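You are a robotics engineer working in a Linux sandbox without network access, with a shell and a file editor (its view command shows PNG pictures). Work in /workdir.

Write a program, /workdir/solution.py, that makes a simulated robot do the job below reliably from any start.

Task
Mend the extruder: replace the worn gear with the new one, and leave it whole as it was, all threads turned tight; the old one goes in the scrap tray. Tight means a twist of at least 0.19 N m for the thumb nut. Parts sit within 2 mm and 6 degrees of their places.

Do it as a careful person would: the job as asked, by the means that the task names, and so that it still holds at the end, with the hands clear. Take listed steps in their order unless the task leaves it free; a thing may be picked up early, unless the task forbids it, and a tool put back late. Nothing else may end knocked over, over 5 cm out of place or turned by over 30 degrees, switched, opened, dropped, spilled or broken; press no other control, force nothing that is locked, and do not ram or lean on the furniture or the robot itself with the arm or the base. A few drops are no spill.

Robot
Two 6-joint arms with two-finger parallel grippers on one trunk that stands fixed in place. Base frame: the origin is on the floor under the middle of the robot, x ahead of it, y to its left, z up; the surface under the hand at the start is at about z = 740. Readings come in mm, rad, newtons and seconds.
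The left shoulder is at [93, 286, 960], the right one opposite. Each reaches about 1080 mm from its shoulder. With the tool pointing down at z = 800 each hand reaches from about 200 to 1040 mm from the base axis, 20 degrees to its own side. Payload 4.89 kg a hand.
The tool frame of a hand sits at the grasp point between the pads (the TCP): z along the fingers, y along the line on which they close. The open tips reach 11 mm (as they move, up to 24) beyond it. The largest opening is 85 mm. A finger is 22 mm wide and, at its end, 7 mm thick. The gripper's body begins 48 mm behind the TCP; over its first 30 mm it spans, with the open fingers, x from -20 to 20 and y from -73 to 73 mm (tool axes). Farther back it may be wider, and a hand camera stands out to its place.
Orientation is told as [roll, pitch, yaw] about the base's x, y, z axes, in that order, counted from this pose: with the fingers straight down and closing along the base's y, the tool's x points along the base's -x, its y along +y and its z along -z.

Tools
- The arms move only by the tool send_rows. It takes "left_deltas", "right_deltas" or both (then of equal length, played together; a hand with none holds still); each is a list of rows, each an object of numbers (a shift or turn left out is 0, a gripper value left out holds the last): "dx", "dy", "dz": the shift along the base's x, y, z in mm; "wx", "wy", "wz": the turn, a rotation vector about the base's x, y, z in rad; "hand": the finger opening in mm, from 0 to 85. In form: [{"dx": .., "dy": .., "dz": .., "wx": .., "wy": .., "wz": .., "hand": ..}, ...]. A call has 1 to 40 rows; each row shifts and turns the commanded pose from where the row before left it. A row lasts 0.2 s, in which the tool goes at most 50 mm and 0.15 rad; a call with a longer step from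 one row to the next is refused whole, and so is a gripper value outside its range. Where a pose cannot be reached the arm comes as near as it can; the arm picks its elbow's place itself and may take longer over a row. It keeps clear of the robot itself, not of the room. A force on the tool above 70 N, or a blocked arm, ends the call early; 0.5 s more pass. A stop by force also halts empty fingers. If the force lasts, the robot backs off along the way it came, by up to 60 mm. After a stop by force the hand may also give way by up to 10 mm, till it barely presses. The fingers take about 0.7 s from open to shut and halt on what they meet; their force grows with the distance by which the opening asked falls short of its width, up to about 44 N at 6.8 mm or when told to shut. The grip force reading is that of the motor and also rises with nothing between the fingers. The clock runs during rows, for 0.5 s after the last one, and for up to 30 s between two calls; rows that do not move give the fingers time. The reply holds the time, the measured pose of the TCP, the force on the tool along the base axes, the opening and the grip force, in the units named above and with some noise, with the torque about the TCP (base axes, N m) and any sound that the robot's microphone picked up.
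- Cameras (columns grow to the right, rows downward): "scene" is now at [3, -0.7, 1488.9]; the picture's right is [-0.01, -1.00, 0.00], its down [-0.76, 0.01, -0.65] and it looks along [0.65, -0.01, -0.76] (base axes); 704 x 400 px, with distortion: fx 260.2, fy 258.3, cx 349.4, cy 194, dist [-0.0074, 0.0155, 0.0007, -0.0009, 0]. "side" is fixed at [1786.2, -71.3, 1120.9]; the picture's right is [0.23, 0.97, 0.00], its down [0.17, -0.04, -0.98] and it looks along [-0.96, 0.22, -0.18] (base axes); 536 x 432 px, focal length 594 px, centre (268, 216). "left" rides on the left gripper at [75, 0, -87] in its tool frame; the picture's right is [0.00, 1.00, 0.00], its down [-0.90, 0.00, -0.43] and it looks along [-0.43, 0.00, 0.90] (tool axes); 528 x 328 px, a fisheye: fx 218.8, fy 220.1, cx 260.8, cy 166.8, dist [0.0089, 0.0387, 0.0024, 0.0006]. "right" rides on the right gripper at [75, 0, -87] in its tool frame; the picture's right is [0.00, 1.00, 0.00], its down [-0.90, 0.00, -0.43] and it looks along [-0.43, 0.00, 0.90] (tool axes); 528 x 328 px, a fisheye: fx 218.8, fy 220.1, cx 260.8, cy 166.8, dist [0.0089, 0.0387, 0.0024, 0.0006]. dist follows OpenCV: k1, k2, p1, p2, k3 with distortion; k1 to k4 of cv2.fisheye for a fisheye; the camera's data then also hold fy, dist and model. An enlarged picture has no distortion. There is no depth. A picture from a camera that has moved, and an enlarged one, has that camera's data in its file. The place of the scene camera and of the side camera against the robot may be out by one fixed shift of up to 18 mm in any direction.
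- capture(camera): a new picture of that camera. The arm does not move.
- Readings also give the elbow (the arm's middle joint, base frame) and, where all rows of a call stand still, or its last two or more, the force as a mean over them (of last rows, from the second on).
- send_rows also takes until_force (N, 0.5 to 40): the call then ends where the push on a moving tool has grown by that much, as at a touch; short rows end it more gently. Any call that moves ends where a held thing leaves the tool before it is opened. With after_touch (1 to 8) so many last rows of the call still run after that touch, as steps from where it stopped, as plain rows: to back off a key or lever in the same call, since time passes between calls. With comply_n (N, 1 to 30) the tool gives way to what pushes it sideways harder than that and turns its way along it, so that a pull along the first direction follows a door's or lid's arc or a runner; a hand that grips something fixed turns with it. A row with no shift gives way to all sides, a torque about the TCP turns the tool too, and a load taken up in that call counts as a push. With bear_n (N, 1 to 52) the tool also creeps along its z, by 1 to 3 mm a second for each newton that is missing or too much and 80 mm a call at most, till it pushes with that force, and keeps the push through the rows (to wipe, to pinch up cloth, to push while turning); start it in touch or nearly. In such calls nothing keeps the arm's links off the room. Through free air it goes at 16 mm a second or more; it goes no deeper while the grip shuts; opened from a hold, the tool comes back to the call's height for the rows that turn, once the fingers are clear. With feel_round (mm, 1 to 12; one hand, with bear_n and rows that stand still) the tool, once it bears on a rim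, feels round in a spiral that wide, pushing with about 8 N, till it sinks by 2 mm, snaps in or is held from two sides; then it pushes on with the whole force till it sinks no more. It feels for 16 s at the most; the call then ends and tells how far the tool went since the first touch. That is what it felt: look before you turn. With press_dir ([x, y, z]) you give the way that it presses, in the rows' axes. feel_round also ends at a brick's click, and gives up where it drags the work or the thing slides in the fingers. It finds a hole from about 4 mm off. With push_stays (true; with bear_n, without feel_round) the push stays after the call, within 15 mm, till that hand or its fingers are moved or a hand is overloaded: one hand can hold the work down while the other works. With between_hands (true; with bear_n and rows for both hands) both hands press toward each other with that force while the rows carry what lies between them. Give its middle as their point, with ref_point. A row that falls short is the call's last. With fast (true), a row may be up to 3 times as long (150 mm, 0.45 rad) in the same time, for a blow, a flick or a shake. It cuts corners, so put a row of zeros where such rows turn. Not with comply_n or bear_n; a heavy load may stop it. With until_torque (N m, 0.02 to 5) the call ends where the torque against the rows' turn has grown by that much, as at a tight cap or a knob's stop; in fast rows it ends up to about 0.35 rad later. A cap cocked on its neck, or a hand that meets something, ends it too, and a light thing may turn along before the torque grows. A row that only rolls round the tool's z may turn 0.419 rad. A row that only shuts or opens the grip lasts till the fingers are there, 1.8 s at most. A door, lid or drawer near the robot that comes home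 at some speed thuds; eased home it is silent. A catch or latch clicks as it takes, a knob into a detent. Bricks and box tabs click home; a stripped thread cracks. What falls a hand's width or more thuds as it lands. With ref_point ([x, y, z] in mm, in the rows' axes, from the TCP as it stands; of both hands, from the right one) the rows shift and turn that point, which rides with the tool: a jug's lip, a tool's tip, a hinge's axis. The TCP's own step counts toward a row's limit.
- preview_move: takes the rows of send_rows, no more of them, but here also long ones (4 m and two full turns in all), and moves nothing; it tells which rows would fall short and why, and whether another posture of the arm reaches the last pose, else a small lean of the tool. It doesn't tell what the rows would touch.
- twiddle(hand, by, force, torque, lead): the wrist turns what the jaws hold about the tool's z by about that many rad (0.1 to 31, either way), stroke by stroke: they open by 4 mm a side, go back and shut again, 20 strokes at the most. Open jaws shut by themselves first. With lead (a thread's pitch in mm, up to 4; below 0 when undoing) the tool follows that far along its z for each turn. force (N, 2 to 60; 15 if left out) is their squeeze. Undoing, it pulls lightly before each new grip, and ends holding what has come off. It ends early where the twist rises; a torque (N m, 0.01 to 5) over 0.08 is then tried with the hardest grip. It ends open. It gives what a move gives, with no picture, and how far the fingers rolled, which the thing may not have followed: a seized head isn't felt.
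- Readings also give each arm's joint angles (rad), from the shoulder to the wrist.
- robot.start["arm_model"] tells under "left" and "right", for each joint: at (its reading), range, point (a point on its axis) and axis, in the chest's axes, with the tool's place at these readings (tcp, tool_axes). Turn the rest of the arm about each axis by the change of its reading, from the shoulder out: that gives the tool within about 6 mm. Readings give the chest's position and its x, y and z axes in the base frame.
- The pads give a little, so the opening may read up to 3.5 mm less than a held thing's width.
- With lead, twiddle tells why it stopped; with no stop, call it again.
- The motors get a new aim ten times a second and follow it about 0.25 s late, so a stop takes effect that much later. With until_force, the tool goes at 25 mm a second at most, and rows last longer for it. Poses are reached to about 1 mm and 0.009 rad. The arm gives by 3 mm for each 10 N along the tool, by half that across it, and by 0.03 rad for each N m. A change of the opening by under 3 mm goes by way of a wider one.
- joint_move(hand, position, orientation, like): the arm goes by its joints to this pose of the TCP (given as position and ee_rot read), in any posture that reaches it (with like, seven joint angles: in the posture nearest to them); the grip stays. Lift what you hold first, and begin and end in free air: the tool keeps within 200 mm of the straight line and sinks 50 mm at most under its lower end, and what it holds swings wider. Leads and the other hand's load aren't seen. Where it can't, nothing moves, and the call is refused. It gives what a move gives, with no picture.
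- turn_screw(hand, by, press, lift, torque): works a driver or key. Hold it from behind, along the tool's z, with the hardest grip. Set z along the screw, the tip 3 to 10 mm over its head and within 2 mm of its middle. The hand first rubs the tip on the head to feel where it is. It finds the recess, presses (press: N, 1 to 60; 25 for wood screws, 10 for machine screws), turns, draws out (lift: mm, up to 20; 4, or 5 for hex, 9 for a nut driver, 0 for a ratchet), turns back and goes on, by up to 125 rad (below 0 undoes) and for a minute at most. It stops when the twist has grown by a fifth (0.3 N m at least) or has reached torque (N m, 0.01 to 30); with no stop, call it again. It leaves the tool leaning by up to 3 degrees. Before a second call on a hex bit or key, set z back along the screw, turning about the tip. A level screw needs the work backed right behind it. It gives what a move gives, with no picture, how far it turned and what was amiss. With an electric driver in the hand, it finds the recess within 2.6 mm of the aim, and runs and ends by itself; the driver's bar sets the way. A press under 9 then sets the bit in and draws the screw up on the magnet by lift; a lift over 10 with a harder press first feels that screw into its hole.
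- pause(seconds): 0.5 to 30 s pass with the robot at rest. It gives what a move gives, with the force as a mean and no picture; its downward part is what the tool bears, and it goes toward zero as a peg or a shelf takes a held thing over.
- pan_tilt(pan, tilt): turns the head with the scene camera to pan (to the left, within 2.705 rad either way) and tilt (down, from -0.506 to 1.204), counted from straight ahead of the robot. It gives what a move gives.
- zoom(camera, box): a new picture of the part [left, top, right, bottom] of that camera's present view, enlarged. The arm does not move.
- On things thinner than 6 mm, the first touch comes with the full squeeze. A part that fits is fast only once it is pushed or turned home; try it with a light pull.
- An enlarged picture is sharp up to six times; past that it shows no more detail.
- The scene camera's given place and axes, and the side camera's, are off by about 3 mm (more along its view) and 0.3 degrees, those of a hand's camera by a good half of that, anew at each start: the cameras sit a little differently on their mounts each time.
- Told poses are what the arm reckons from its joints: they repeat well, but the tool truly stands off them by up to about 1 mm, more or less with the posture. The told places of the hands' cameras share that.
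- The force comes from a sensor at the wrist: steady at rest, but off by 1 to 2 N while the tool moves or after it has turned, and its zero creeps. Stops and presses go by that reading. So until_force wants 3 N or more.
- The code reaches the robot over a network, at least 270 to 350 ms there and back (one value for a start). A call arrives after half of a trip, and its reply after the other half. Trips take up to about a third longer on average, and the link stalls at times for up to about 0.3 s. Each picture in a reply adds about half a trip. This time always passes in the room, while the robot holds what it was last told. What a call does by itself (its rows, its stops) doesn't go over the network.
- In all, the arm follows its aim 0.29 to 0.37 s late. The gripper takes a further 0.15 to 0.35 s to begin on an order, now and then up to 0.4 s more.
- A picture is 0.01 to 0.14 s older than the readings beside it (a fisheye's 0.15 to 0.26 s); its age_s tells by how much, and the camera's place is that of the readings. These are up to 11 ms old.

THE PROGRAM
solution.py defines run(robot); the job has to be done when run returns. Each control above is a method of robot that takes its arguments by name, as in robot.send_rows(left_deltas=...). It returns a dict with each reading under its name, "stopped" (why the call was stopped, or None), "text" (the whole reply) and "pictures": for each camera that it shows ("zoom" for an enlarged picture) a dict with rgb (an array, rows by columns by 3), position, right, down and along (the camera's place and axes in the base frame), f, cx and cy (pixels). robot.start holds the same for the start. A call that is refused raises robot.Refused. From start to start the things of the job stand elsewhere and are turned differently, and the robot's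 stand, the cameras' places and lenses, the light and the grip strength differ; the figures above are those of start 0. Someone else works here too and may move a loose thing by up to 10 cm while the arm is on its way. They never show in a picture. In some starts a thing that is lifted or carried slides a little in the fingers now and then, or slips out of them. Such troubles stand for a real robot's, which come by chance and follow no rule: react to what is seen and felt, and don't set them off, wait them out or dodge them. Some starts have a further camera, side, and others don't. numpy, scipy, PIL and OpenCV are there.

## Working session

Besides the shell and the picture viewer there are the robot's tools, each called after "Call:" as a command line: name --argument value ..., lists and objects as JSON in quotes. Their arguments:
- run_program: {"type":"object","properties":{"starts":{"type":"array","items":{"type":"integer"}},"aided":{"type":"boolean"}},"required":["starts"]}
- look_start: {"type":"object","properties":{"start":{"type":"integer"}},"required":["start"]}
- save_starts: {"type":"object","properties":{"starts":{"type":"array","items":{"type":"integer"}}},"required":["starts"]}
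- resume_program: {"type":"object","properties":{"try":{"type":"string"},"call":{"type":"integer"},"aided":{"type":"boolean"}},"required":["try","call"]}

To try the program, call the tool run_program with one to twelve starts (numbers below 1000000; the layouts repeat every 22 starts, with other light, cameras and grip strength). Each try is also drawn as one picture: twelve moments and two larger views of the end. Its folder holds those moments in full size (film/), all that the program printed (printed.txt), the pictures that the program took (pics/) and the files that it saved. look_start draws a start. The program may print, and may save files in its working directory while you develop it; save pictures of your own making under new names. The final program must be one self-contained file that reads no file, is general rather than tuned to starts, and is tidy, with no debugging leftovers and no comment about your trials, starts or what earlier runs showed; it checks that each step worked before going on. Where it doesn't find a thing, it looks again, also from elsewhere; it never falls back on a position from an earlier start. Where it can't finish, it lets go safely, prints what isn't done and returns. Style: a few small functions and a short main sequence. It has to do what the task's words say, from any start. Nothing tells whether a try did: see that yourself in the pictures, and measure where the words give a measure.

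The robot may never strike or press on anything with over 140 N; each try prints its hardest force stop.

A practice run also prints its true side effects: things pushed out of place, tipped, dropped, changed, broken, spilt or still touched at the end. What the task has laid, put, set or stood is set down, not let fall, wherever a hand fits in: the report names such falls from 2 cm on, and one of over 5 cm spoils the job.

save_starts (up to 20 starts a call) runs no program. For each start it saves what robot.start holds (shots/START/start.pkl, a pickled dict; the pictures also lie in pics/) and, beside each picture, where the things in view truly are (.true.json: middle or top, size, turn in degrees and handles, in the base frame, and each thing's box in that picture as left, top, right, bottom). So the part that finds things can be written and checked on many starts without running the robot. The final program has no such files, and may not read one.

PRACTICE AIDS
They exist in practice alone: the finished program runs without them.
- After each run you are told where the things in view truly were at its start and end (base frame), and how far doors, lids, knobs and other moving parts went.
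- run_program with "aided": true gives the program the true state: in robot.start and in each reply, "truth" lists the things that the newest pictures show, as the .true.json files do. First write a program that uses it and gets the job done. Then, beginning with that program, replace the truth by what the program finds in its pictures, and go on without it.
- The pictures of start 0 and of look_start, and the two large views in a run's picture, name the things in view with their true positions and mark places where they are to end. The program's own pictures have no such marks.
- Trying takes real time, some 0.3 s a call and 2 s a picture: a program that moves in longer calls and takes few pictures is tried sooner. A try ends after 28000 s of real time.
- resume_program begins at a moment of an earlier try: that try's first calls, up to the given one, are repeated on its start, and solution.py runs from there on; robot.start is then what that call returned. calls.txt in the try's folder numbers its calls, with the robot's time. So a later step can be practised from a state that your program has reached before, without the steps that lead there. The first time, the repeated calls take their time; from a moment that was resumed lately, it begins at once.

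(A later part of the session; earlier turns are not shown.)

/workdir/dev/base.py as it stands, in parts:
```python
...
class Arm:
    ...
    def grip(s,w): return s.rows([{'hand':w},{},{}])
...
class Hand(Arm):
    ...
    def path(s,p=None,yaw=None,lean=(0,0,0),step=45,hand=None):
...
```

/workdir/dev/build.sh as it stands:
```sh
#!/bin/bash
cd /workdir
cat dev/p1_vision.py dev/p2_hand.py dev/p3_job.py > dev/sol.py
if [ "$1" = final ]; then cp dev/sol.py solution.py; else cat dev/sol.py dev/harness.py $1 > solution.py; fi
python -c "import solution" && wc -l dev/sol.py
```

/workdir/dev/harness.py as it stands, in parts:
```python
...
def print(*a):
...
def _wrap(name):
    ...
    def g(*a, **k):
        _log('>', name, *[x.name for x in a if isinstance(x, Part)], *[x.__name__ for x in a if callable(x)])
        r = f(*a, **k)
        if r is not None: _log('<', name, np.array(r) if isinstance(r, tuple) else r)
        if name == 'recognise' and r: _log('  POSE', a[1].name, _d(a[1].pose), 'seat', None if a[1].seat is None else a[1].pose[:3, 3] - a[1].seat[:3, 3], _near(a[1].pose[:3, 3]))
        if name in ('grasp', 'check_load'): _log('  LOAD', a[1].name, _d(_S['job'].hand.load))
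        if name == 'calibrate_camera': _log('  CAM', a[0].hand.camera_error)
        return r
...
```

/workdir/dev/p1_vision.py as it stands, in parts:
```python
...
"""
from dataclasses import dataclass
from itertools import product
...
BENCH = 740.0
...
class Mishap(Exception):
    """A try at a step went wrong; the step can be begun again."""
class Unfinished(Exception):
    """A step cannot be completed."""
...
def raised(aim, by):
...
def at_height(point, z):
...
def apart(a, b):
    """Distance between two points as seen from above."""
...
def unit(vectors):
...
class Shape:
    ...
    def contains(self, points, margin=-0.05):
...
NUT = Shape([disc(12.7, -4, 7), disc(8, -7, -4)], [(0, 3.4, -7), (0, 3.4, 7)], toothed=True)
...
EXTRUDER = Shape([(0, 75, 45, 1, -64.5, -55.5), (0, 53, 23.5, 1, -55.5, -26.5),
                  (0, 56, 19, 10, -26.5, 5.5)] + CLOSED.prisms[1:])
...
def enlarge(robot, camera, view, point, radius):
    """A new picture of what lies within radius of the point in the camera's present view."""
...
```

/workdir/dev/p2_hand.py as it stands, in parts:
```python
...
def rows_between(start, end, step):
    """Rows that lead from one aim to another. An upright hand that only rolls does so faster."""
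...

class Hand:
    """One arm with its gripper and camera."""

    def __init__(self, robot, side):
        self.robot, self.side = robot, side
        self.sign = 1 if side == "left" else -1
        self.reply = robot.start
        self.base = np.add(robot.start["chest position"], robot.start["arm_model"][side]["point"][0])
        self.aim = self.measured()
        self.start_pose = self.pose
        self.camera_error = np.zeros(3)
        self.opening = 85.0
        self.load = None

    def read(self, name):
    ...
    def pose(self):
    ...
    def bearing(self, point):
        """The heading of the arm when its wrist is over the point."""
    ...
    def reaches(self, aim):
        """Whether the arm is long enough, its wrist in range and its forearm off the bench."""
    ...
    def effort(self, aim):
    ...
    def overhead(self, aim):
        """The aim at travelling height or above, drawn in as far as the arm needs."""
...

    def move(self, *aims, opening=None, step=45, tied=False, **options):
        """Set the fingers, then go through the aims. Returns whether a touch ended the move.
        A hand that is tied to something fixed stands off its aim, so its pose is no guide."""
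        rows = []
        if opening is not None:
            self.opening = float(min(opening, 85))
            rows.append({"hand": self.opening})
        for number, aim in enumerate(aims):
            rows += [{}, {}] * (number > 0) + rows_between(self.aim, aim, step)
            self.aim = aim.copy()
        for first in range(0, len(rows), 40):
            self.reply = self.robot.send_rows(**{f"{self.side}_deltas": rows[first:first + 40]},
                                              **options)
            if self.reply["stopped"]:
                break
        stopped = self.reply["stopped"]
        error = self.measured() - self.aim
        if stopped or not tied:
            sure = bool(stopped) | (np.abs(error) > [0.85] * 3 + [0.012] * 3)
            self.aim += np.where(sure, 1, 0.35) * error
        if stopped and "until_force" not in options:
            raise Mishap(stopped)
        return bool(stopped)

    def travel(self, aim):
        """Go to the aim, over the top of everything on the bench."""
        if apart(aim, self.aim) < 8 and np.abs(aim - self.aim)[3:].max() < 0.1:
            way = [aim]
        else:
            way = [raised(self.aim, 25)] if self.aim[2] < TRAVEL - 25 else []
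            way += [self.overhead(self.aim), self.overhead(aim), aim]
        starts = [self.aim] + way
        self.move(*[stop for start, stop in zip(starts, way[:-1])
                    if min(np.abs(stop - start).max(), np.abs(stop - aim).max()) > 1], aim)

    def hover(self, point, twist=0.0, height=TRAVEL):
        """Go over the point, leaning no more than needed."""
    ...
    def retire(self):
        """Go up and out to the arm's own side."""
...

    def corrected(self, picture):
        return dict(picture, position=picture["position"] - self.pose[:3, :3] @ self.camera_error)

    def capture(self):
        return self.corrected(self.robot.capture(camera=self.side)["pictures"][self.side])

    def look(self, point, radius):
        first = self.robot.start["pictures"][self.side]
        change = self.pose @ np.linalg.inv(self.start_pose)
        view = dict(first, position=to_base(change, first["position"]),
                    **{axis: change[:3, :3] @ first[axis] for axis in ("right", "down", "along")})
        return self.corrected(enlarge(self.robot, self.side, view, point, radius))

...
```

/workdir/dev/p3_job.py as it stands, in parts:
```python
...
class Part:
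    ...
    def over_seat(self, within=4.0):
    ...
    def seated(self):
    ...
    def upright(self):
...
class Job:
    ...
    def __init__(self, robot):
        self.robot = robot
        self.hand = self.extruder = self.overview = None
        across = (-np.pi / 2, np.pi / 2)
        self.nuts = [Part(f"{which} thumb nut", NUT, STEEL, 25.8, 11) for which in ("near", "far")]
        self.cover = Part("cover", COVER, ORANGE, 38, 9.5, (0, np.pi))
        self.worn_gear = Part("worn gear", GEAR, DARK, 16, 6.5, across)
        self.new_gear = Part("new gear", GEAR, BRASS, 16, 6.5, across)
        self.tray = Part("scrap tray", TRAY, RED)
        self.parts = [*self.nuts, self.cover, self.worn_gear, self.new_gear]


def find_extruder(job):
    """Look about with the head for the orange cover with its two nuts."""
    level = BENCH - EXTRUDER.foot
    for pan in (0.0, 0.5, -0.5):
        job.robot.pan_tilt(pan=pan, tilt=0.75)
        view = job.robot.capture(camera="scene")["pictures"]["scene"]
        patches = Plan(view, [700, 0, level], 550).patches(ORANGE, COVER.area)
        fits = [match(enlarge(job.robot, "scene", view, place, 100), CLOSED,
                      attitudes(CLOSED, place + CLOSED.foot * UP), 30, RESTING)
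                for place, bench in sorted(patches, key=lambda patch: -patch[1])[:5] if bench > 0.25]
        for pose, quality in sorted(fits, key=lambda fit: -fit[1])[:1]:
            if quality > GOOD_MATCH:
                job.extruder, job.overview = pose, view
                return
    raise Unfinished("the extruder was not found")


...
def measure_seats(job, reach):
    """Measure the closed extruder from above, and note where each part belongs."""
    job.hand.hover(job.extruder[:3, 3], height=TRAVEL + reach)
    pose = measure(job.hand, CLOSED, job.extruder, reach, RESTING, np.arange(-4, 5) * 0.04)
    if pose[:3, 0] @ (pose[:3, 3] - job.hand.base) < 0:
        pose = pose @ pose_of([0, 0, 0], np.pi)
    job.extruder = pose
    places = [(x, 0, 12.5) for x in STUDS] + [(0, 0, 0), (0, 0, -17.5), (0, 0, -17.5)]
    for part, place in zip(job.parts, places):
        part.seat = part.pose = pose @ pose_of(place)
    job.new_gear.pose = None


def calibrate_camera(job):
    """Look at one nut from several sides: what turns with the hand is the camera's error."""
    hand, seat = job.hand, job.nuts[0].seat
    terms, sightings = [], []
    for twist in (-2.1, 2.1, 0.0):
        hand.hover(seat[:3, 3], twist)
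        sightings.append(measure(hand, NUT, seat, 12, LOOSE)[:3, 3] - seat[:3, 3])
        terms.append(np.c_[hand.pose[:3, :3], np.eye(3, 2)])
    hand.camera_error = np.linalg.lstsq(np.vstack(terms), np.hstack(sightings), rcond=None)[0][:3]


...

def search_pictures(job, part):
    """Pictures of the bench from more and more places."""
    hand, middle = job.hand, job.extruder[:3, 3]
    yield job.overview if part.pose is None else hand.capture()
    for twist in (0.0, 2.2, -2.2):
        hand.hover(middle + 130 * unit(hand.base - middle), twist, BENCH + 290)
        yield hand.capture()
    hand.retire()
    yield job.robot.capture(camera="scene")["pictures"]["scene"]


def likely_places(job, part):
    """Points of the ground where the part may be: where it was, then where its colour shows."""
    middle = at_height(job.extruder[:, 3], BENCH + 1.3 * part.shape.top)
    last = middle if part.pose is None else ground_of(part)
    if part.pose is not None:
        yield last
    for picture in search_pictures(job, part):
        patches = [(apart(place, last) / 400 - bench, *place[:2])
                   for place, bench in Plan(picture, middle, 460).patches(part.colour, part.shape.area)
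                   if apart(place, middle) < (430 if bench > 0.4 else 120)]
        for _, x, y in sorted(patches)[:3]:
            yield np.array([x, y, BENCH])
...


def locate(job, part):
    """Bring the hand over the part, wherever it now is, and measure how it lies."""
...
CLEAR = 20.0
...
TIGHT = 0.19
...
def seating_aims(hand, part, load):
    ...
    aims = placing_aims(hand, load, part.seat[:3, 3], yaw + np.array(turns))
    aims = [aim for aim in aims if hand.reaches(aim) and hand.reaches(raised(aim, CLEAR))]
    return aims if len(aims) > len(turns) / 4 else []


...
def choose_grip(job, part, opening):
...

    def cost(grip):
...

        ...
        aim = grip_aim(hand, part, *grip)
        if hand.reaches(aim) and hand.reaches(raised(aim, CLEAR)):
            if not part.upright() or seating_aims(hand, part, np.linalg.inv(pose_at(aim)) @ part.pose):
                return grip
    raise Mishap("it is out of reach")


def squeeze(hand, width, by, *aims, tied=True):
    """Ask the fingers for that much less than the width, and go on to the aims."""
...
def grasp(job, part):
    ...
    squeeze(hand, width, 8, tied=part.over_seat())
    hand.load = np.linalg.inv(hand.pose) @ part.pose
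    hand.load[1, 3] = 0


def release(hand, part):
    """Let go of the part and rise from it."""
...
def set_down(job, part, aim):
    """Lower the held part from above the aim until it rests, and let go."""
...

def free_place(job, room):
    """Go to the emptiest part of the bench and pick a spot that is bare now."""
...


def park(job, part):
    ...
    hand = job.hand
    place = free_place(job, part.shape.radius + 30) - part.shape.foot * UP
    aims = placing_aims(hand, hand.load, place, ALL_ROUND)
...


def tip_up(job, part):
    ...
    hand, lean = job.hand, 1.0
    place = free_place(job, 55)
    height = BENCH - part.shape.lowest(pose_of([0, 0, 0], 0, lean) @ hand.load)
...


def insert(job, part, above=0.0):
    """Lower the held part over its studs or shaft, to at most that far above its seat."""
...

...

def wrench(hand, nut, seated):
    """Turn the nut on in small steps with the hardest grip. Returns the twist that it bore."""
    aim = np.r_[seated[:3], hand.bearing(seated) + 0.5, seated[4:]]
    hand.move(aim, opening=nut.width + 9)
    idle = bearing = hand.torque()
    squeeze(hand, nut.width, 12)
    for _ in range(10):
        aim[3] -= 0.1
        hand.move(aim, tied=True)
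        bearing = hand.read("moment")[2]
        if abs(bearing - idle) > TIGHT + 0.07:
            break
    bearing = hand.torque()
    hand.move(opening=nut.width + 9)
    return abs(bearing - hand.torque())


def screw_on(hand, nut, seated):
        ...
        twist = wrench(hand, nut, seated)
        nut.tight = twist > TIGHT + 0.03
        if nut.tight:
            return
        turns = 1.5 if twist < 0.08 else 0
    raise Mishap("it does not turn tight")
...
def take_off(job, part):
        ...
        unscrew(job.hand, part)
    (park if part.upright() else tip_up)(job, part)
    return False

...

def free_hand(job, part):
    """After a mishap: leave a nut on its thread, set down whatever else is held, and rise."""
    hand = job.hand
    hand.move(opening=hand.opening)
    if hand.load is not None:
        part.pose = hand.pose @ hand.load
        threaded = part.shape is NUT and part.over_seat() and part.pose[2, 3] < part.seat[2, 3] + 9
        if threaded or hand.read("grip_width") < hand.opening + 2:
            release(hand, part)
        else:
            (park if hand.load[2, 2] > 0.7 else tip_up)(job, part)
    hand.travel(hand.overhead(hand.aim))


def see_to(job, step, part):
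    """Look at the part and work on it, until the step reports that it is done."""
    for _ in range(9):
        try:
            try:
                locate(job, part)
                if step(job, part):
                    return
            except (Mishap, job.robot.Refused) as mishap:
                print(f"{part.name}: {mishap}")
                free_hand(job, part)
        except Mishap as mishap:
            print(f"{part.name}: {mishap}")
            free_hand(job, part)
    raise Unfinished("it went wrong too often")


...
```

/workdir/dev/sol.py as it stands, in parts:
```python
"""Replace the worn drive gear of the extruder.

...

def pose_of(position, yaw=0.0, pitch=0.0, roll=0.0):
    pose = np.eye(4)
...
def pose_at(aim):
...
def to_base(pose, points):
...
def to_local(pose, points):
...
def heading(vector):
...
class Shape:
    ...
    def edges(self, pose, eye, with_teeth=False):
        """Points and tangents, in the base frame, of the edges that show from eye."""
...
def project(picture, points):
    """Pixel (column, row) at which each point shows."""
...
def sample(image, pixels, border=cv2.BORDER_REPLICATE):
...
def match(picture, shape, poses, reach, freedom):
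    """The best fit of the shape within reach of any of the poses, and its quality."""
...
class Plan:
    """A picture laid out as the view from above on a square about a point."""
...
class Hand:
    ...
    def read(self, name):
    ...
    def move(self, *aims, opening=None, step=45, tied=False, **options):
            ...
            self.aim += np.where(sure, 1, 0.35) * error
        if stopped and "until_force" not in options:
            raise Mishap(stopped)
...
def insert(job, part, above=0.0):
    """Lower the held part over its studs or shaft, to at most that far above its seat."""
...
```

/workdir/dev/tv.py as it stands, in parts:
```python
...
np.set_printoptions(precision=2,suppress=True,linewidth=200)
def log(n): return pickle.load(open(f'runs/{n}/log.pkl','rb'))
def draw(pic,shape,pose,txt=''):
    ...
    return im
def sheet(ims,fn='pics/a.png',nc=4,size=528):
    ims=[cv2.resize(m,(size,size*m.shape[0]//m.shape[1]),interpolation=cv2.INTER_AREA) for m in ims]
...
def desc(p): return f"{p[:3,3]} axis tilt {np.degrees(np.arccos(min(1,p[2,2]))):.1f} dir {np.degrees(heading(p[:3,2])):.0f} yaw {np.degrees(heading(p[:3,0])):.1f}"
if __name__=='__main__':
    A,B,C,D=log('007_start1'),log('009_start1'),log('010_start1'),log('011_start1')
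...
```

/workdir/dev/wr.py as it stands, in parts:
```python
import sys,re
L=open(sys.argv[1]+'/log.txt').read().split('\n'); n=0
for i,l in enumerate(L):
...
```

```bash
cd /workdir; cat > dev/lg.py <<'E'
"""lg.py run from_pattern to_pattern [filter]"""
import sys,re
L=open('runs/'+sys.argv[1]+'/log.txt').read().split('\n')
def idx(p,a=0):
    try: t=float(p); return next((i for i in range(a,len(L)) if L[i][:7].strip() and float(L[i][:7])>=t),len(L))
    except ValueError: return next((i for i in range(a,len(L)) if re.search(p,L[i])),len(L))
a=idx(sys.argv[2]); b=idx(sys.argv[3],a+1); f=sys.argv[4] if len(sys.argv)>4 else ''
for l in L[a:b]:
    if re.search(r'zoom cam|capture cam|[<>] recognise|> (clear_spot|choose_grip|locate|spin|release|check_load|set_down)',l) or not re.search(f,l): continue
    l=re.sub(r'\s+',' ',l).replace(', ',' ').replace('thumb ','').replace('until_force','uf').replace('tilt 0.0/','t0/').replace('[ ','[').replace(' ]',']').replace('extruder ','')
    l=re.sub(r't0/\S+ ','',l); l=re.sub(r'STOP stopped in row \d+ \(\w+ hand\): the force on the tool changed.*','TOUCH',l)
    l=re.sub(r'\[(-?0\.0(?:0\d)?) (-?0\.0(?:0\d)?) (\S+)\] F',r'y\3 F',l); l=re.sub(r'F \[(\S+) (\S+) (\S+)\]',lambda m:'F %d %d %d'%tuple(round(float(x)) for x in m.groups()),l)
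    l=re.sub(r' Mz \S+','',l); l=re.sub(r'seat \[[^\]]*\d\d\.[^\]]*\]','',l)
    if re.match(r' ?\S+ M\d+',l): l=l.split('TRUE')[0]
    print(l[:230])
E
python dev/lg.py 014_start19 "see_to worn" "see_to cover put"
```

```text
 241.9 > see_to worn gear scrap
 244.9 #93 n6 [830.1 107.2 867.7] y-0.221 F 0 -1 0 w 50.4 g 0.0 
 244.9 M16 GEAR q 0.76 [830.48 108.63 788.29] tilt 1.1/-9 yaw 7.7 
 244.9 POSE worn gear [831.15 108.49 787.] yaw 4.8 seat [0.08 0.53 0.] TRUE worn gear [831.0 110.0 787.0] yaw 135.0 tilt 0
 244.9 > grasp worn gear
 244.9 < choose_grip [0.78 0. 0.]
 247.3 #95 n1 h29.0 [830.5 107.5 867.8] y-0.22 F 0 -1 0 w 29.3 g 0.1 
 249.6 #96 n7 [831.8 108.5 832.4] y0.78 F 1 6 0 w 29.3 g 0.1 
 249.6 M17 GEAR q 0.73 [830.25 107.66 788.15] tilt 1.0/13 yaw -4.5 
 249.6 POSE worn gear [830.83 108.14 787.] yaw -15.4 seat [-0.25 0.18 0.] TRUE worn gear [831.0 110.0 787.0] yaw 135.0 tilt 0
 251.6 #98 n1 [831.8 108.6 832.4] y0.78 F 1 5 0 w 29.3 g 0.1 
 253.9 #99 n7 uf=6 [830.5 108.4 812.3] y0.78 F 0 0 0 w 29.3 g 0.0 
 255.7 #100 n1 h8.0 [830.0 108.6 812.1] y0.78 F 0 0 0 w 16.0 g 27.4 
 255.7 LOAD worn gear [0.09 0. -25.1] tilt 0.4/-16 yaw -60.0
 255.7 P7
 260.0 #101 n16 [952.6 0.6 867.9] [-0.002 -0.363 -0.302] F -2 -5 3 w 16.0 g 27.4 
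 260.0 M18 TRAY q 0.79 [933.59 10.44 752.55] tilt 1.2/22 yaw 50.8 
 260.0 POSE scrap tray [934.04 10.09 751.] yaw 51.1 seat None TRUE scrap tray [934.0 8.0 751.0] yaw -129.0 tilt 0
 262.8 #103 n5 [927.6 11.9 818.8] [0.0 -0.237 -0.3] F -1 -5 1 w 16.0 g 27.0 
 262.8 M19 TRAY q 0.66 [930.74 9.66 749.75] tilt 2.7/156 yaw 51.1 
 262.8 POSE scrap tray [930.38 9.6 751.] yaw 51.2 seat None TRUE scrap tray [934.0 8.0 751.0] yaw -129.0 tilt 0
 264.7 #105 n1 [927.6 11.8 793.2] [0.0 -0.236 -0.3] F -1 -5 2 w 16.0 g 27.3 
 267.6 #106 n14 uf=4 [928.0 11.6 778.7] [0.0 -0.236 -0.3] F 1 -1 1 w 16.0 g 27.2 TOUCH
 269.2 #107 n1 h28.0 [927.9 11.6 778.8] [0.002 -0.244 -0.302] F 1 -1 0 w 27.9 g 0.1 
 270.7 #108 n3 [927.6 11.7 798.7] [0.002 -0.244 -0.302] F 0 -1 -1 w 27.9 g 0.0 
 272.1 #109 n2 [927.6 11.8 867.8] [0.002 -0.244 -0.302] F 0 -1 -2 w 27.9 g 0.0 
 272.1 M20 GEAR q 0.88 [934.13 8.81 754.54] tilt 0.7/-46 yaw -14.2 
 272.1 POSE worn gear [934.98 8.5 753.] yaw -26.4  TRUE worn gear [935.0 10.0 753.0] yaw 81.0 tilt 0
 272.1 M21 TRAY q 0.76 [936.72 7.22 746.86] tilt 2.8/-176 yaw 52.1 
 272.1 POSE scrap tray [935.32 8.42 751.] yaw 51.5 seat None TRUE scrap tray [934.0 8.0 751.0] yaw -129.0 tilt 0
 272.1 > see_to new gear put_on
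 272.1 P8
 275.9 #112 n4 [815.4 125.5 867.8] y-0.204 F 1 -1 -2 w 27.9 g 0.1 
 275.9 M22 GEAR q 0.54 [824.74 133.45 751.78] tilt 88.9/90 yaw 82.3 
 275.9 M23 GEAR q 0.53 [822.9 133.41 757.04] tilt 89.1/89 yaw 86.3 
 275.9 M24 GEAR q 0.50 [799.69 139.49 792.01] tilt 176.3/87 yaw -179.1 
 275.9 M25 GEAR q 0.47 [790.99 139.07 818.65] tilt 98.2/-132 yaw 50.7 
 279.9 #114 n5 [636.9 91.3 867.9] y-0.313 F 2 -1 -2 w 27.9 g 0.0 
 279.9 M26 GEAR q 0.64 [626.03 97.18 750.35] tilt 91.0/100 yaw -93.3 
 279.9 POSE new gear [626.2 97.21 749.7] tilt 90.0/100 yaw -79.7  TRUE new gear [626.0 99.0 750.0] yaw 10.0 tilt 90
 279.9 > grasp new gear
 279.9 P9
 279.9 < choose_grip [-1.39 0. 4.]
 282.4 #117 n1 h28.4 [637.5 91.1 867.7] y-0.313 F 2 -1 -2 w 27.9 g 0.1 
 285.8 #118 n12 [625.0 101.2 793.3] y-1.388 F 0 -7 -1 w 27.9 g 0.1 
 285.8 M27 GEAR q 0.87 [626.11 97.27 749.81] tilt 89.9/100 yaw 118.8 
 285.8 POSE new gear [626.12 97.19 749.7] tilt 90.0/100 yaw 99.8  TRUE new gear [626.0 99.0 750.0] yaw 10.0 tilt 90
 289.5 #120 n9 uf=6 [625.5 101.7 768.1] y-1.388 F 0 0 0 w 27.9 g 0.1 
 291.1 #121 n1 h11.4 [625.5 101.7 768.0] y-1.388 F 0 0 1 w 19.6 g 30.7 
 291.1 LOAD new gear [4.67 0. -18.27] tilt 90.4/180 yaw 15.9
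 291.1 > tip_up new gear
 291.1 P10
 291.1 < clear_spot [705.08 231.96 740.]
 295.3 #122 n16 [762.0 215.2 887.8] y-0.103 F 2 6 -2 w 19.6 g 30.8 
 295.3 P11
 295.3 < clear_spot [777.08 257.96 740.]
 301.6 #124 n24 [776.6 257.1 779.2] [0.011 0.998 1.754] F 4 16 -3 w 19.6 g 31.0 
 304.4 #125 n13 uf=4 [776.8 258.0 764.1] [0.009 0.998 1.754] F 1 -1 1 w 19.6 g 31.0 TOUCH
 306.0 #126 n1 h31.6 [776.7 258.0 764.1] [0.011 0.998 1.754] F 0 -1 0 w 31.5 g 0.1 
 307.6 #127 n3 [776.5 257.0 784.0] [0.011 0.998 1.754] F 0 -1 0 w 31.5 g 0.1 
 314.0 #128 n27 [778.5 246.0 868.1] y-0.061 F -2 -9 0 w 31.5 g 0.1 
 314.0 M28 GEAR q 0.76 [777.57 251.62 749.33] tilt 0.8/-34 yaw -18.6 
 314.0 POSE new gear [777.77 251.57 749.] yaw -43.2  TRUE new gear [778.0 253.0 749.0] yaw 133.0 tilt 0
 314.0 > grasp new gear
 314.0 P12
 314.0 < choose_grip [6.11 0. 0.]
 317.3 #131 n1 h29.0 [778.5 246.1 868.1] y-0.061 F -1 -9 1 w 29.3 g 0.0 
 319.2 #132 n5 [777.3 251.2 794.0] y-0.174 F -2 -9 2 w 29.3 g 0.1 
 319.2 M29 GEAR q 0.82 [777.36 251.11 749.47] tilt 0.7/-17 yaw -4.5 
 319.2 POSE new gear [777.71 251.05 749.] yaw -16.3  TRUE new gear [778.0 253.0 749.0] yaw 133.0 tilt 0
 321.2 #134 n1 [777.2 251.3 793.9] y-0.174 F -2 -10 2 w 29.3 g 0.0 
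 323.6 #135 n7 uf=6 [777.1 250.9 774.0] y-0.174 F 0 -1 0 w 29.3 g 0.1 
 326.2 #136 n1 h8.0 [777.1 250.9 774.1] y-0.174 F 0 -1 0 w 15.6 g 27.9 
 326.2 LOAD new gear [0.48 0. -25.1] tilt 0.3/-45 yaw -6.4
 326.2 > insert new gear
 330.5 #137 n17 [830.4 107.2 838.5] y0.782 F 1 4 -2 w 15.6 g 27.8 
 330.5 M30 GEAR q 0.71 [830.09 105.01 813.4] tilt 0.2/52 yaw 46.1 
 330.5 LOAD new gear [-1.76 -1.24 -25.11] tilt 0.3/-41 yaw 1.3
 332.2 #139 n1 [831.4 110.6 838.6] y0.782 F 1 4 -2 w 15.6 g 28.0 
 336.3 #140 n15 uf=5 [831.0 109.9 813.9] y0.782 F 1 0 1 w 15.6 g 27.6 TOUCH
 336.3 < insert [831.32 110.08 812.11 0.78 -0. -0.]
 337.9 #141 n1 h27.6 [831.0 109.9 813.9] y0.782 F 1 0 0 w 27.9 g 0.0 
 339.4 #142 n3 [832.1 109.9 833.4] y0.782 F 0 0 -1 w 27.9 g 0.0 
 340.6 #143 n1 [831.2 109.9 868.1] y0.782 F 0 0 0 w 27.9 g 0.2 
 340.6 M31 GEAR q 0.75 [831.16 108.11 787.] tilt 0.9/-162 yaw -7.3 
 340.6 POSE new gear [831.03 108.06 787.] yaw -12.5 seat [-0.05 0.09 0.] TRUE new gear [831.0 110.0 787.0] yaw -168.0 tilt 0
```

View /workdir/runs/014_start0/film.png

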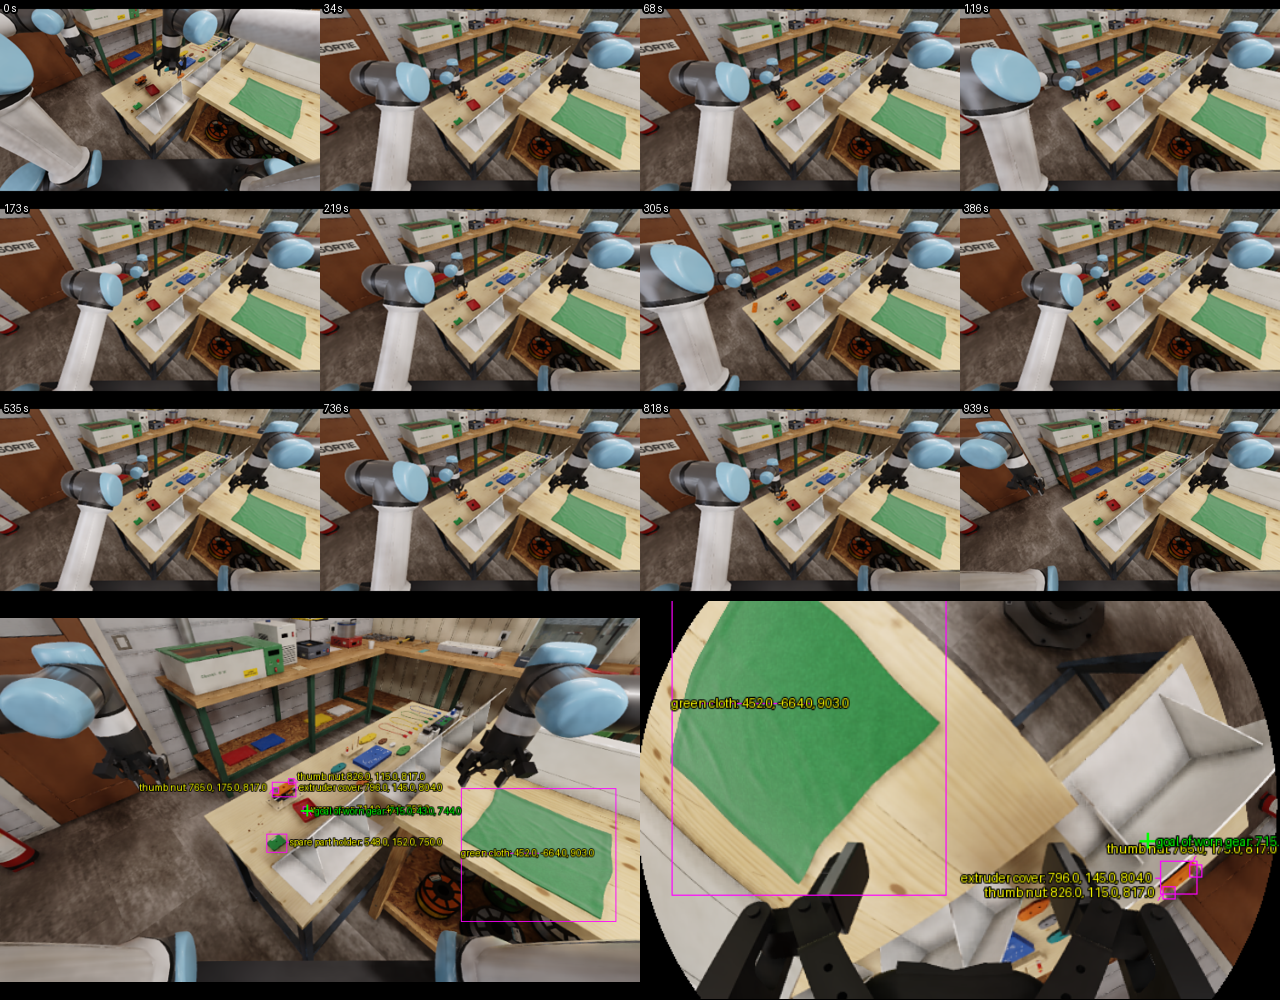

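```bash
cd /workdir; cat > dev/mv.py <<'E'
import sys,pickle,time,glob; sys.path.insert(0,'dev')
from sol import *
from PIL import Image
np.set_printoptions(precision=2,suppress=True,linewidth=200)
def load(n):
    M,P=pickle.load(open(f'runs/{n}/log.pkl','rb')); return M,P
def pic(m):
    p=dict(m['pic']); p['rgb']=cv2.imdecode(np.frombuffer(p.pop('jpg'),'u1'),1); return p
def draw(pic,shape,pose,txt=''):
    im=pic['rgb'].copy()
    if pose is not None:
        for u,v in project(pic,shape.edges(pose,pic['position'])[0])[::2]: cv2.circle(im,(int(u*16),int(v*16)),14,(0,255,255),-1,cv2.LINE_AA,4)
    cv2.putText(im,txt,(4,24),0,.8,(0,0,0),4); cv2.putText(im,txt,(4,24),0,.8,(255,255,0),2)
    return im
def sheet(ims,fn='pics/a.png',nc=4,size=400):
    ims=[cv2.resize(m,(size,size*m.shape[0]//m.shape[1]),interpolation=cv2.INTER_AREA) for m in ims]
    h=max(m.shape[0] for m in ims)
    W=np.zeros((-(-len(ims)//nc)*h,min(nc,len(ims))*size,3),'u1')
    for i,m in enumerate(ims): W[i//nc*h:i//nc*h+m.shape[0],i%nc*size:i%nc*size+size]=m
    Image.fromarray(W).save(fn)
def desc(p): return f"{p[:3,3]} tilt {np.degrees(np.arccos(min(1,p[2,2]))):.1f}/{np.degrees(heading(p[:3,2])):.0f} yaw {np.degrees(heading(p[:3,0])):.1f}"
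def plan(m,txt=''):
    p=pic(m); P=Plan(p,m['centre'],m['reach'])
    im=sample(p['rgb'],project(p,P.grid),cv2.BORDER_CONSTANT)
    im[P.bench>0]=np.minimum(im[P.bench>0]*[.6,.8,1.2],255)
    im=im[::-1].copy(); cv2.putText(im,txt,(4,18),0,.6,(0,255,255),2); return im
if __name__=='__main__':
    ims=[]
    for a in sys.argv[1:]:
        if 'start' in a: M,P=load(a); n=a.split('start')[1]
        elif a[0]=='P': ims.append(plan(P[int(a[1:])],n+' '+a))
        elif a[0]=='R': ims.append(draw(pic(P[int(a[1:])]),None,None,n+' '+a))
        else: m=M[int(a)]; ims.append(draw(pic(m),globals()[m['shape']],m['pose'],f"{n} M{a} {m['q']:.2f}"))
    sheet(ims)
E
python dev/mv.py 014_start19 22 29 30 17; cat > /tmp/a.py <<'E'
from mv import *
for n in ('014_start0','014_start10','014_start19'):
    M,P=load(n)
    c=np.array([to_local(m['hand'],m['pic']['position']) for m in M if m['by'] in('recognise','check_load')])
    print(n,np.median(c,0),c.std(0),np.abs(c-np.median(c,0)).max(0))
    for i,m in enumerate(M):
        if m['by']=='check_load': print(i,m['shape'],'%.2f'%m['q'],m['load'][:3,3],to_local(m['hand'],m['pose'][:3,3]),to_local(m['hand'],m['pic']['position'])-np.median(c,0))
E
PYTHONPATH=dev python /tmp/a.py
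```

```text
Traceback (most recent call last):
  File "/tmp/a.py", line 1, in <module>
    from mv import *
  File "/workdir/dev/mv.py", line 2, in <module>
    from sol import *
  File "/workdir/dev/sol.py", line 10, in <module>
    import cv2
ModuleNotFoundError: No module named 'cv2'
```

View /workdir/pics/a.png

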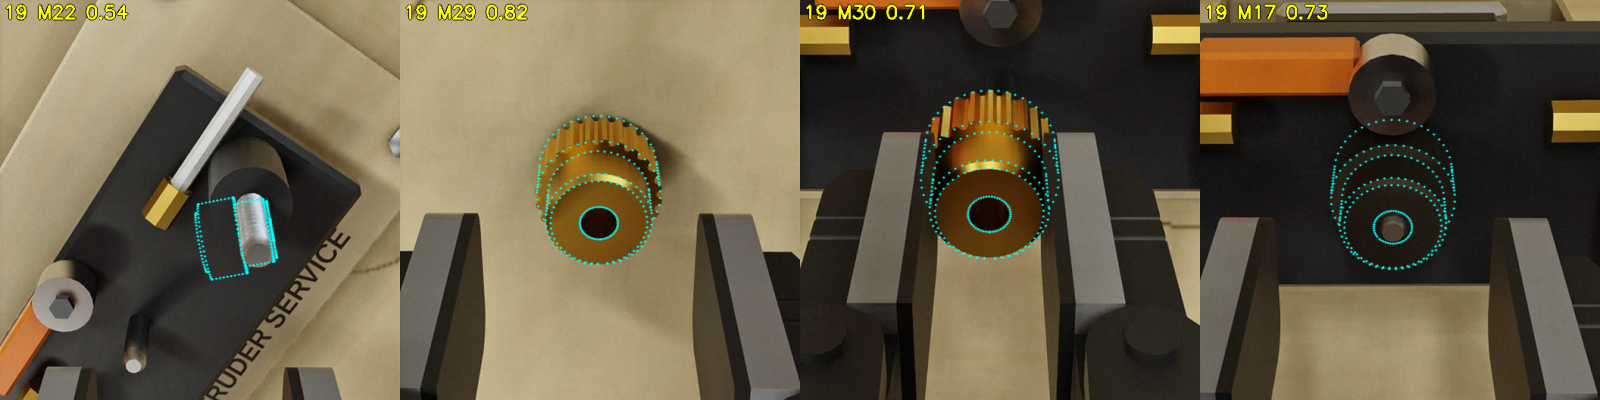

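```bash
cd /workdir; cat > dev/py <<'E'
#!/bin/bash
cd /workdir; python -c "import sys; sys.path.insert(0,'dev'); from mv import *; exec(sys.stdin.read())" "$@"
E
chmod +x dev/py; tail -n +2 /tmp/a.py | dev/py
```

```text
014_start0 [-73.65  -0.23  87.04] [0.36 0.37 0.28] [0.95 0.93 0.65]
26 GEAR 0.72 [  0.5   0.  -25.5] [  1.95   1.14 -25.5 ] [ 0.95  0.61 -0.25]
30 COVER 1.07 [ -0.17   0.   -19.2 ] [ -1.07  -0.24 -19.2 ] [-0.42 -0.69 -0.52]
34 NUT 0.81 [  0.37   0.   -19.4 ] [ -1.04   0.7  -19.39] [-0.11  0.1  -0.17]
46 NUT 0.77 [  0.22   0.   -19.9 ] [ -0.47   0.63 -19.9 ] [-0.    0.12  0.3 ]
014_start10 [-74.43   0.78  88.12] [0.75 0.55 0.34] [1.87 2.7  1.04]
24 GEAR 0.73 [ -0.15   0.   -25.3 ] [  1.28   0.58 -25.3 ] [ 1.87 -0.44 -0.24]
28 COVER 1.05 [  0.1   0.  -19.2] [ -0.55   1.3  -19.2 ] [-0.79 -0.05 -0.09]
36 NUT 0.84 [ -2.72   0.   -20.32] [ -3.63   1.65 -20.22] [-0.4   0.22  0.06]
43 NUT 0.83 [ -2.59   0.   -20.64] [ -3.75   1.24 -20.5 ] [-0.13  0.01  0.08]
46 NUT 0.84 [ -2.49   0.   -21.05] [ -1.2    1.43 -21.2 ] [-0.27  0.29 -0.14]
014_start19 [-74.24  -0.66  88.08] [0.52 0.49 0.23] [1.43 1.76 0.6 ]
30 GEAR 0.71 [  0.48   0.   -25.1 ] [ -1.76  -1.24 -25.11] [-1.01  0.1   0.23]
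34 COVER 1.09 [ -0.38   0.   -19.8 ] [  0.62  -0.81 -19.8 ] [0.75 0.73 0.04]
38 NUT 0.84 [ -0.09   0.   -19.4 ] [ -1.57  -1.64 -19.38] [ 0.29  0.14 -0.25]
```

```bash
cd /workdir; dev/py <<'E'
import re
for n in ('014_start0','014_start10','014_start19'):
    M,P=load(n); e=np.array([float(x) for x in re.search(r'CAM \[(.*)\]',open(f'runs/{n}/log.txt').read())[1].split()])
    M=[m for m in M if m['by'] in('recognise','check_load')]
    c=np.array([m['pic']['position']-to_base(m['hand'],np.array([-75,0,87])-e) for m in M])
    a=np.array([np.r_[m['pic']['along']@m['hand'][:3,:3],m['pic']['right']@m['hand'][:3,:3]] for m in M])
    print(n,e,np.median(c,0),c.std(0),np.abs(c-np.median(c,0)).max(0),np.round(np.median(a,0)*1000,1),a.std(0)*1000)
E
```

```text
014_start0 [-2.56  0.85 -0.44] [-1.1   0.68 -0.4 ] [0.21 0.26 0.28] [0.61 0.89 0.65] [ 429.7    1.1 -903.     0.3 1000.     1.2] [0.99 0.78 0.47 0.82 0.04 0.96]
014_start10 [-1.1   0.69 -1.6 ] [ 0.07  1.66 -0.6 ] [0.21 0.25 0.3 ] [0.66 1.08 0.82] [ 431.6   -0.6 -902.1   -0.7 1000.    -0.9] [1.09 1.24 0.52 0.75 0.04 1.3 ]
014_start19 [-0.27 -0.75 -1.72] [ 0.25 -1.53 -0.65] [0.22 0.33 0.22] [0.68 1.09 0.55] [ 430.4   -0.5 -902.6    0.7 1000.    -0.4] [1.04 0.98 0.49 0.77 0.04 1.09]
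```

```bash
cd /workdir; dev/py <<'E'
for s in (0,10,19):
    d=pickle.load(open(f'shots/{s}/start.pkl','rb'))
    for h in ('left','right'):
        P=pose_at(np.r_[d[h+'_position'],d[h+'_ee_rot'][::-1]]); p=d['pictures'][h]
        print(s,h,p['position']-to_base(P,[-75,0,87]),p['along']@P[:3,:3]*1000,p['right']@P[:3,:3]*1000)
E
```

```text
0 left [-1.43  0.58 -0.55] [ 429.39    1.24 -903.16] [   1.1 1000.     1.9]
0 right [-0.43 -0.25  0.65] [ 429.      1.84 -903.26] [   0.3 1000.     2.2]
10 left [ 0.1  1.9 -0.7] [ 431.7   -1.8 -902.1] [  -0.6 1000.    -2.2]
10 right [-0.4  0.   0.7] [ 431.8   -1.6 -901.9] [  -0.4 1000.    -2. ]
19 left [ 0.  -1.4 -0.6] [ 430.2   -1.1 -902.8] [   0.4 1000.    -1. ]
19 right [ 0.  -0.4  0.9] [ 430.6   -1.  -902.5] [   0.3 1000.    -1. ]
```

```bash
cd /workdir; cat > dev/ed.py <<'E'
import re
class F:
    def __init__(s,n): s.n='/workdir/dev/'+{1:'p1_vision.py',2:'p2_hand.py',3:'p3_job.py'}.get(n,n); s.s=open(s.n).read()
    def rep(s,a,b):
        assert s.s.count(a)==1,(s.s.count(a),a); s.s=s.s.replace(a,b); s.save()
    def fn(s,name,new):
        m=re.search(r'^( *)def %s\(.*?\n(?=\n+\1(?:def |class |@|# --|[A-Z_]+ =)|\n\n+\S|\Z)'%name,s.s,re.S|re.M); assert m,name
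        if new: s.s=s.s[:m.start()]+new.strip('\n')+'\n'+s.s[m.end():]
        else: s.s=s.s[:m.start()].rstrip('\n')+'\n'+s.s[m.end():]
        s.save()
    def save(s): open(s.n,'w').write(s.s)
E
cd dev; python - <<'E'
from ed import F
f=F(2)
f.rep('''        self.start_pose = self.pose
        self.camera_error = np.zeros(3)
''','''        self.camera = carried(robot.start["pictures"][side], np.linalg.inv(self.pose))
''')
f.fn('corrected','')
f.fn('capture','''
    def capture(self):
        picture = self.robot.capture(camera=self.side)["pictures"][self.side]
        return picture | carried(self.camera, self.pose)
''')
f.fn('look','''
    def look(self, point, radius):
        place = carried(self.camera, self.pose)
        view = self.robot.start["pictures"][self.side] | place
        return enlarge(self.robot, self.side, view, point, radius) | place
''')
f.fn('torque','')
f.rep('''class Hand:''','''def carried(camera, pose):
    """The place and axes of a camera after a change of frame."""
    axes = {axis: pose[:3, :3] @ camera[axis] for axis in ("right", "down", "along")}
    return axes | {"position": to_base(pose, camera["position"])}


class Hand:''')
f.rep('''        for number, aim in enumerate(aims):
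            rows += [{}, {}] * (number > 0) + rows_between(self.aim, aim, step)
''','''        for aim in aims:
            rows += rows_between(self.aim, aim, step) + [{}] * rests
''')
f.rep("step=45, tied=False,","step=45, rests=0, tied=False,")
f.rep("> 1], aim)","> 1], aim, rests=2)")
f=F(3)
f.rep('''    hand.camera_error = np.linalg.lstsq(''','''    hand.camera["position"] -= np.linalg.lstsq(''')
f.rep('''        self.hand = self.extruder = self.overview = None
''','''        self.hand = self.extruder = None
        self.head_error = np.zeros(3)
''')
f.rep("job.extruder, job.overview = pose, view","job.extruder = pose")
f.rep('''    job.extruder = pose
    places''','''    job.head_error += job.extruder[:3, 3] - pose[:3, 3]
    job.extruder = pose
    places''')
f.fn('search_pictures','''
def overview(job):
    picture = job.robot.capture(camera="scene")["pictures"]["scene"]
    return picture | {"position": picture["position"] - job.head_error}


def search_pictures(job):
    """Pictures of the bench from more and more places."""
    hand, middle = job.hand, job.extruder[:3, 3]
    yield overview(job)
    yield hand.capture()
    for twist in (0.0, 2.2, -2.2):
        hand.hover(middle + 130 * unit(hand.base - middle), twist, BENCH + 290)
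        yield hand.capture()
    hand.retire()
    yield overview(job)
''')
f.rep("search_pictures(job, part):","search_pictures(job):")
f.rep("apart(place, last) / 400 - bench","apart(place, last) / 800 - bench")
f.fn('clear_spot','''
def clear_spot(job, room):
    """A point of bare bench near the extruder, in easy reach and with room around it."""
    middle = at_height(job.extruder[:, 3], BENCH)
    for _ in range(2):
        plan = Plan(overview(job), middle, 380)
        free = plan.bench * ~EXTRUDER.contains(to_local(job.extruder, plan.grid), 15)
        for part in job.parts:
            if part.pose is not None:
                free[apart(plan.grid.T, part.pose[:, 3]).T < 15] = 0
        rooms = cv2.distanceTransform(free, cv2.DIST_L2, 5) * plan.CELL
        away, out = (apart(plan.grid.T, point).T for point in (middle, job.hand.base))
        merit = np.minimum(rooms, room + 35) - 0.2 * away - np.maximum(np.abs(out - 650) - 190, 0)
        best = np.where(rooms > room, merit, -np.inf).argmax()
        if rooms.flat[best] > room:
            return plan.grid.reshape(-1, 3)[best]
        job.hand.hover(middle)
    raise Mishap("no clear spot shows on the bench")
''')
f.fn('free_place','')
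f.rep("free_place(job, part.shape.radius + 30)","clear_spot(job, part.shape.radius + 10)")
f.rep("free_place(job, 55)","clear_spot(job, 40)")
f.rep('''    aims = [aim for aim in aims if hand.reaches(aim) and hand.reaches(raised(aim, CLEAR))]
    return aims if len(aims) > len(turns) / 4 else []
''','''    return [aim for aim in aims if workable(hand, aim)]
''')
f.fn('easiest','''
def workable(hand, aim):
    return hand.reaches(aim) and hand.reaches(raised(aim, CLEAR))


def easiest(job, aims, cost=lambda aim: 0):
    """The cheapest of the aims that the hand can reach and rise from."""
    for aim in sorted(aims, key=lambda aim: job.hand.effort(aim) + cost(aim)):
        if workable(job.hand, aim):
            return aim
    raise Mishap("it is out of reach")
''')
f.rep('''        if hand.reaches(aim) and hand.reaches(raised(aim, CLEAR)):
            if not part.upright() or seating_aims(hand, part, np.linalg.inv(pose_at(aim)) @ part.pose):
                return grip
''','''        load = np.linalg.inv(pose_at(aim)) @ part.pose
        if workable(hand, aim) and (not part.upright()
                                    or 3 * len(seating_aims(hand, part, load)) >= len(part.turns)):
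            return grip
''')
f.fn('wrench','''
def wrench(hand, nut, seated):
    """Turn the nut on in small steps with the hardest grip. Returns the twist that it bore."""
    aim = np.r_[seated[:3], hand.bearing(seated) + 0.5, seated[4:]]
    hand.move(aim, opening=nut.width + 9, rests=3)
    idle = peak = hand.read("moment")[2]
    squeeze(hand, nut.width, 12)
    for _ in range(10):
        aim[3] -= 0.1
        hand.move(aim, tied=True)
        peak = max(peak, hand.read("moment")[2])
        if peak - idle > TIGHT + 0.1:
            break
    hand.move(hand.aim, opening=nut.width + 9, rests=3)
    return peak - max(idle, hand.read("moment")[2])
''')
f.rep("twist > TIGHT + 0.03","twist > TIGHT + 0.04")
f.rep("1.5 if twist < 0.08 else 0","1.5 if twist < TIGHT / 2 else 0")
f.rep('''    hand.load = np.linalg.inv(hand.pose) @ part.pose
    hand.load[1, 3] = 0
''','''    hand.load, hand.gripped_at = np.linalg.inv(hand.pose) @ part.pose, aim
    hand.load[1, 3] = 0
''')
f.fn('free_hand','''
def free_hand(job, part):
    """After a mishap: leave a nut on its thread, set down whatever else is held, and rise."""
    hand = job.hand
    for way in (put_aside, put_aside, lambda *both: set_down(*both, hand.gripped_at)):
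        hand.move(opening=hand.opening)
        if hand.load is None:
            break
        part.pose = hand.pose @ hand.load
        threaded = part.shape is NUT and part.over_seat() and part.pose[2, 3] < part.seat[2, 3] + 9
        if threaded or hand.read("grip_width") < hand.opening + 2:
            break
        with suppress(Mishap):
            way(job, part)
    if hand.load is not None:
        release(hand, part)
    hand.travel(hand.overhead(hand.aim))
''')
f.rep('''    (park if part.upright() else tip_up)(job, part)
''','''    put_aside(job, part)
''')
f.rep('''def insert(job''','''def put_aside(job, part):
    (park if job.hand.load[2, 2] > 0.8 else tip_up)(job, part)


def insert(job''')
f.fn('see_to','''
def see_to(job, step, part):
    """Look at the part and work on it, until the step reports that it is done."""
    for _ in range(10):
        try:
            locate(job, part)
            if step(job, part):
                return
        except (Mishap, job.robot.Refused) as mishap:
            print(f"{part.name}: {mishap}")
            free_hand(job, part)
        except Unfinished:
            free_hand(job, part)
            raise
    raise Unfinished("a step went wrong too often")
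''')
F(2).rep("        self.load = None\n","        self.load = self.gripped_at = None\n")
F(1).rep("from dataclasses import","from contextlib import suppress\nfrom dataclasses import")
F('harness.py').rep("a[0].hand.camera_error","a[0].hand.camera['position'], a[0].head_error")
E
./build.sh
```

```text
1111 dev/sol.py
```

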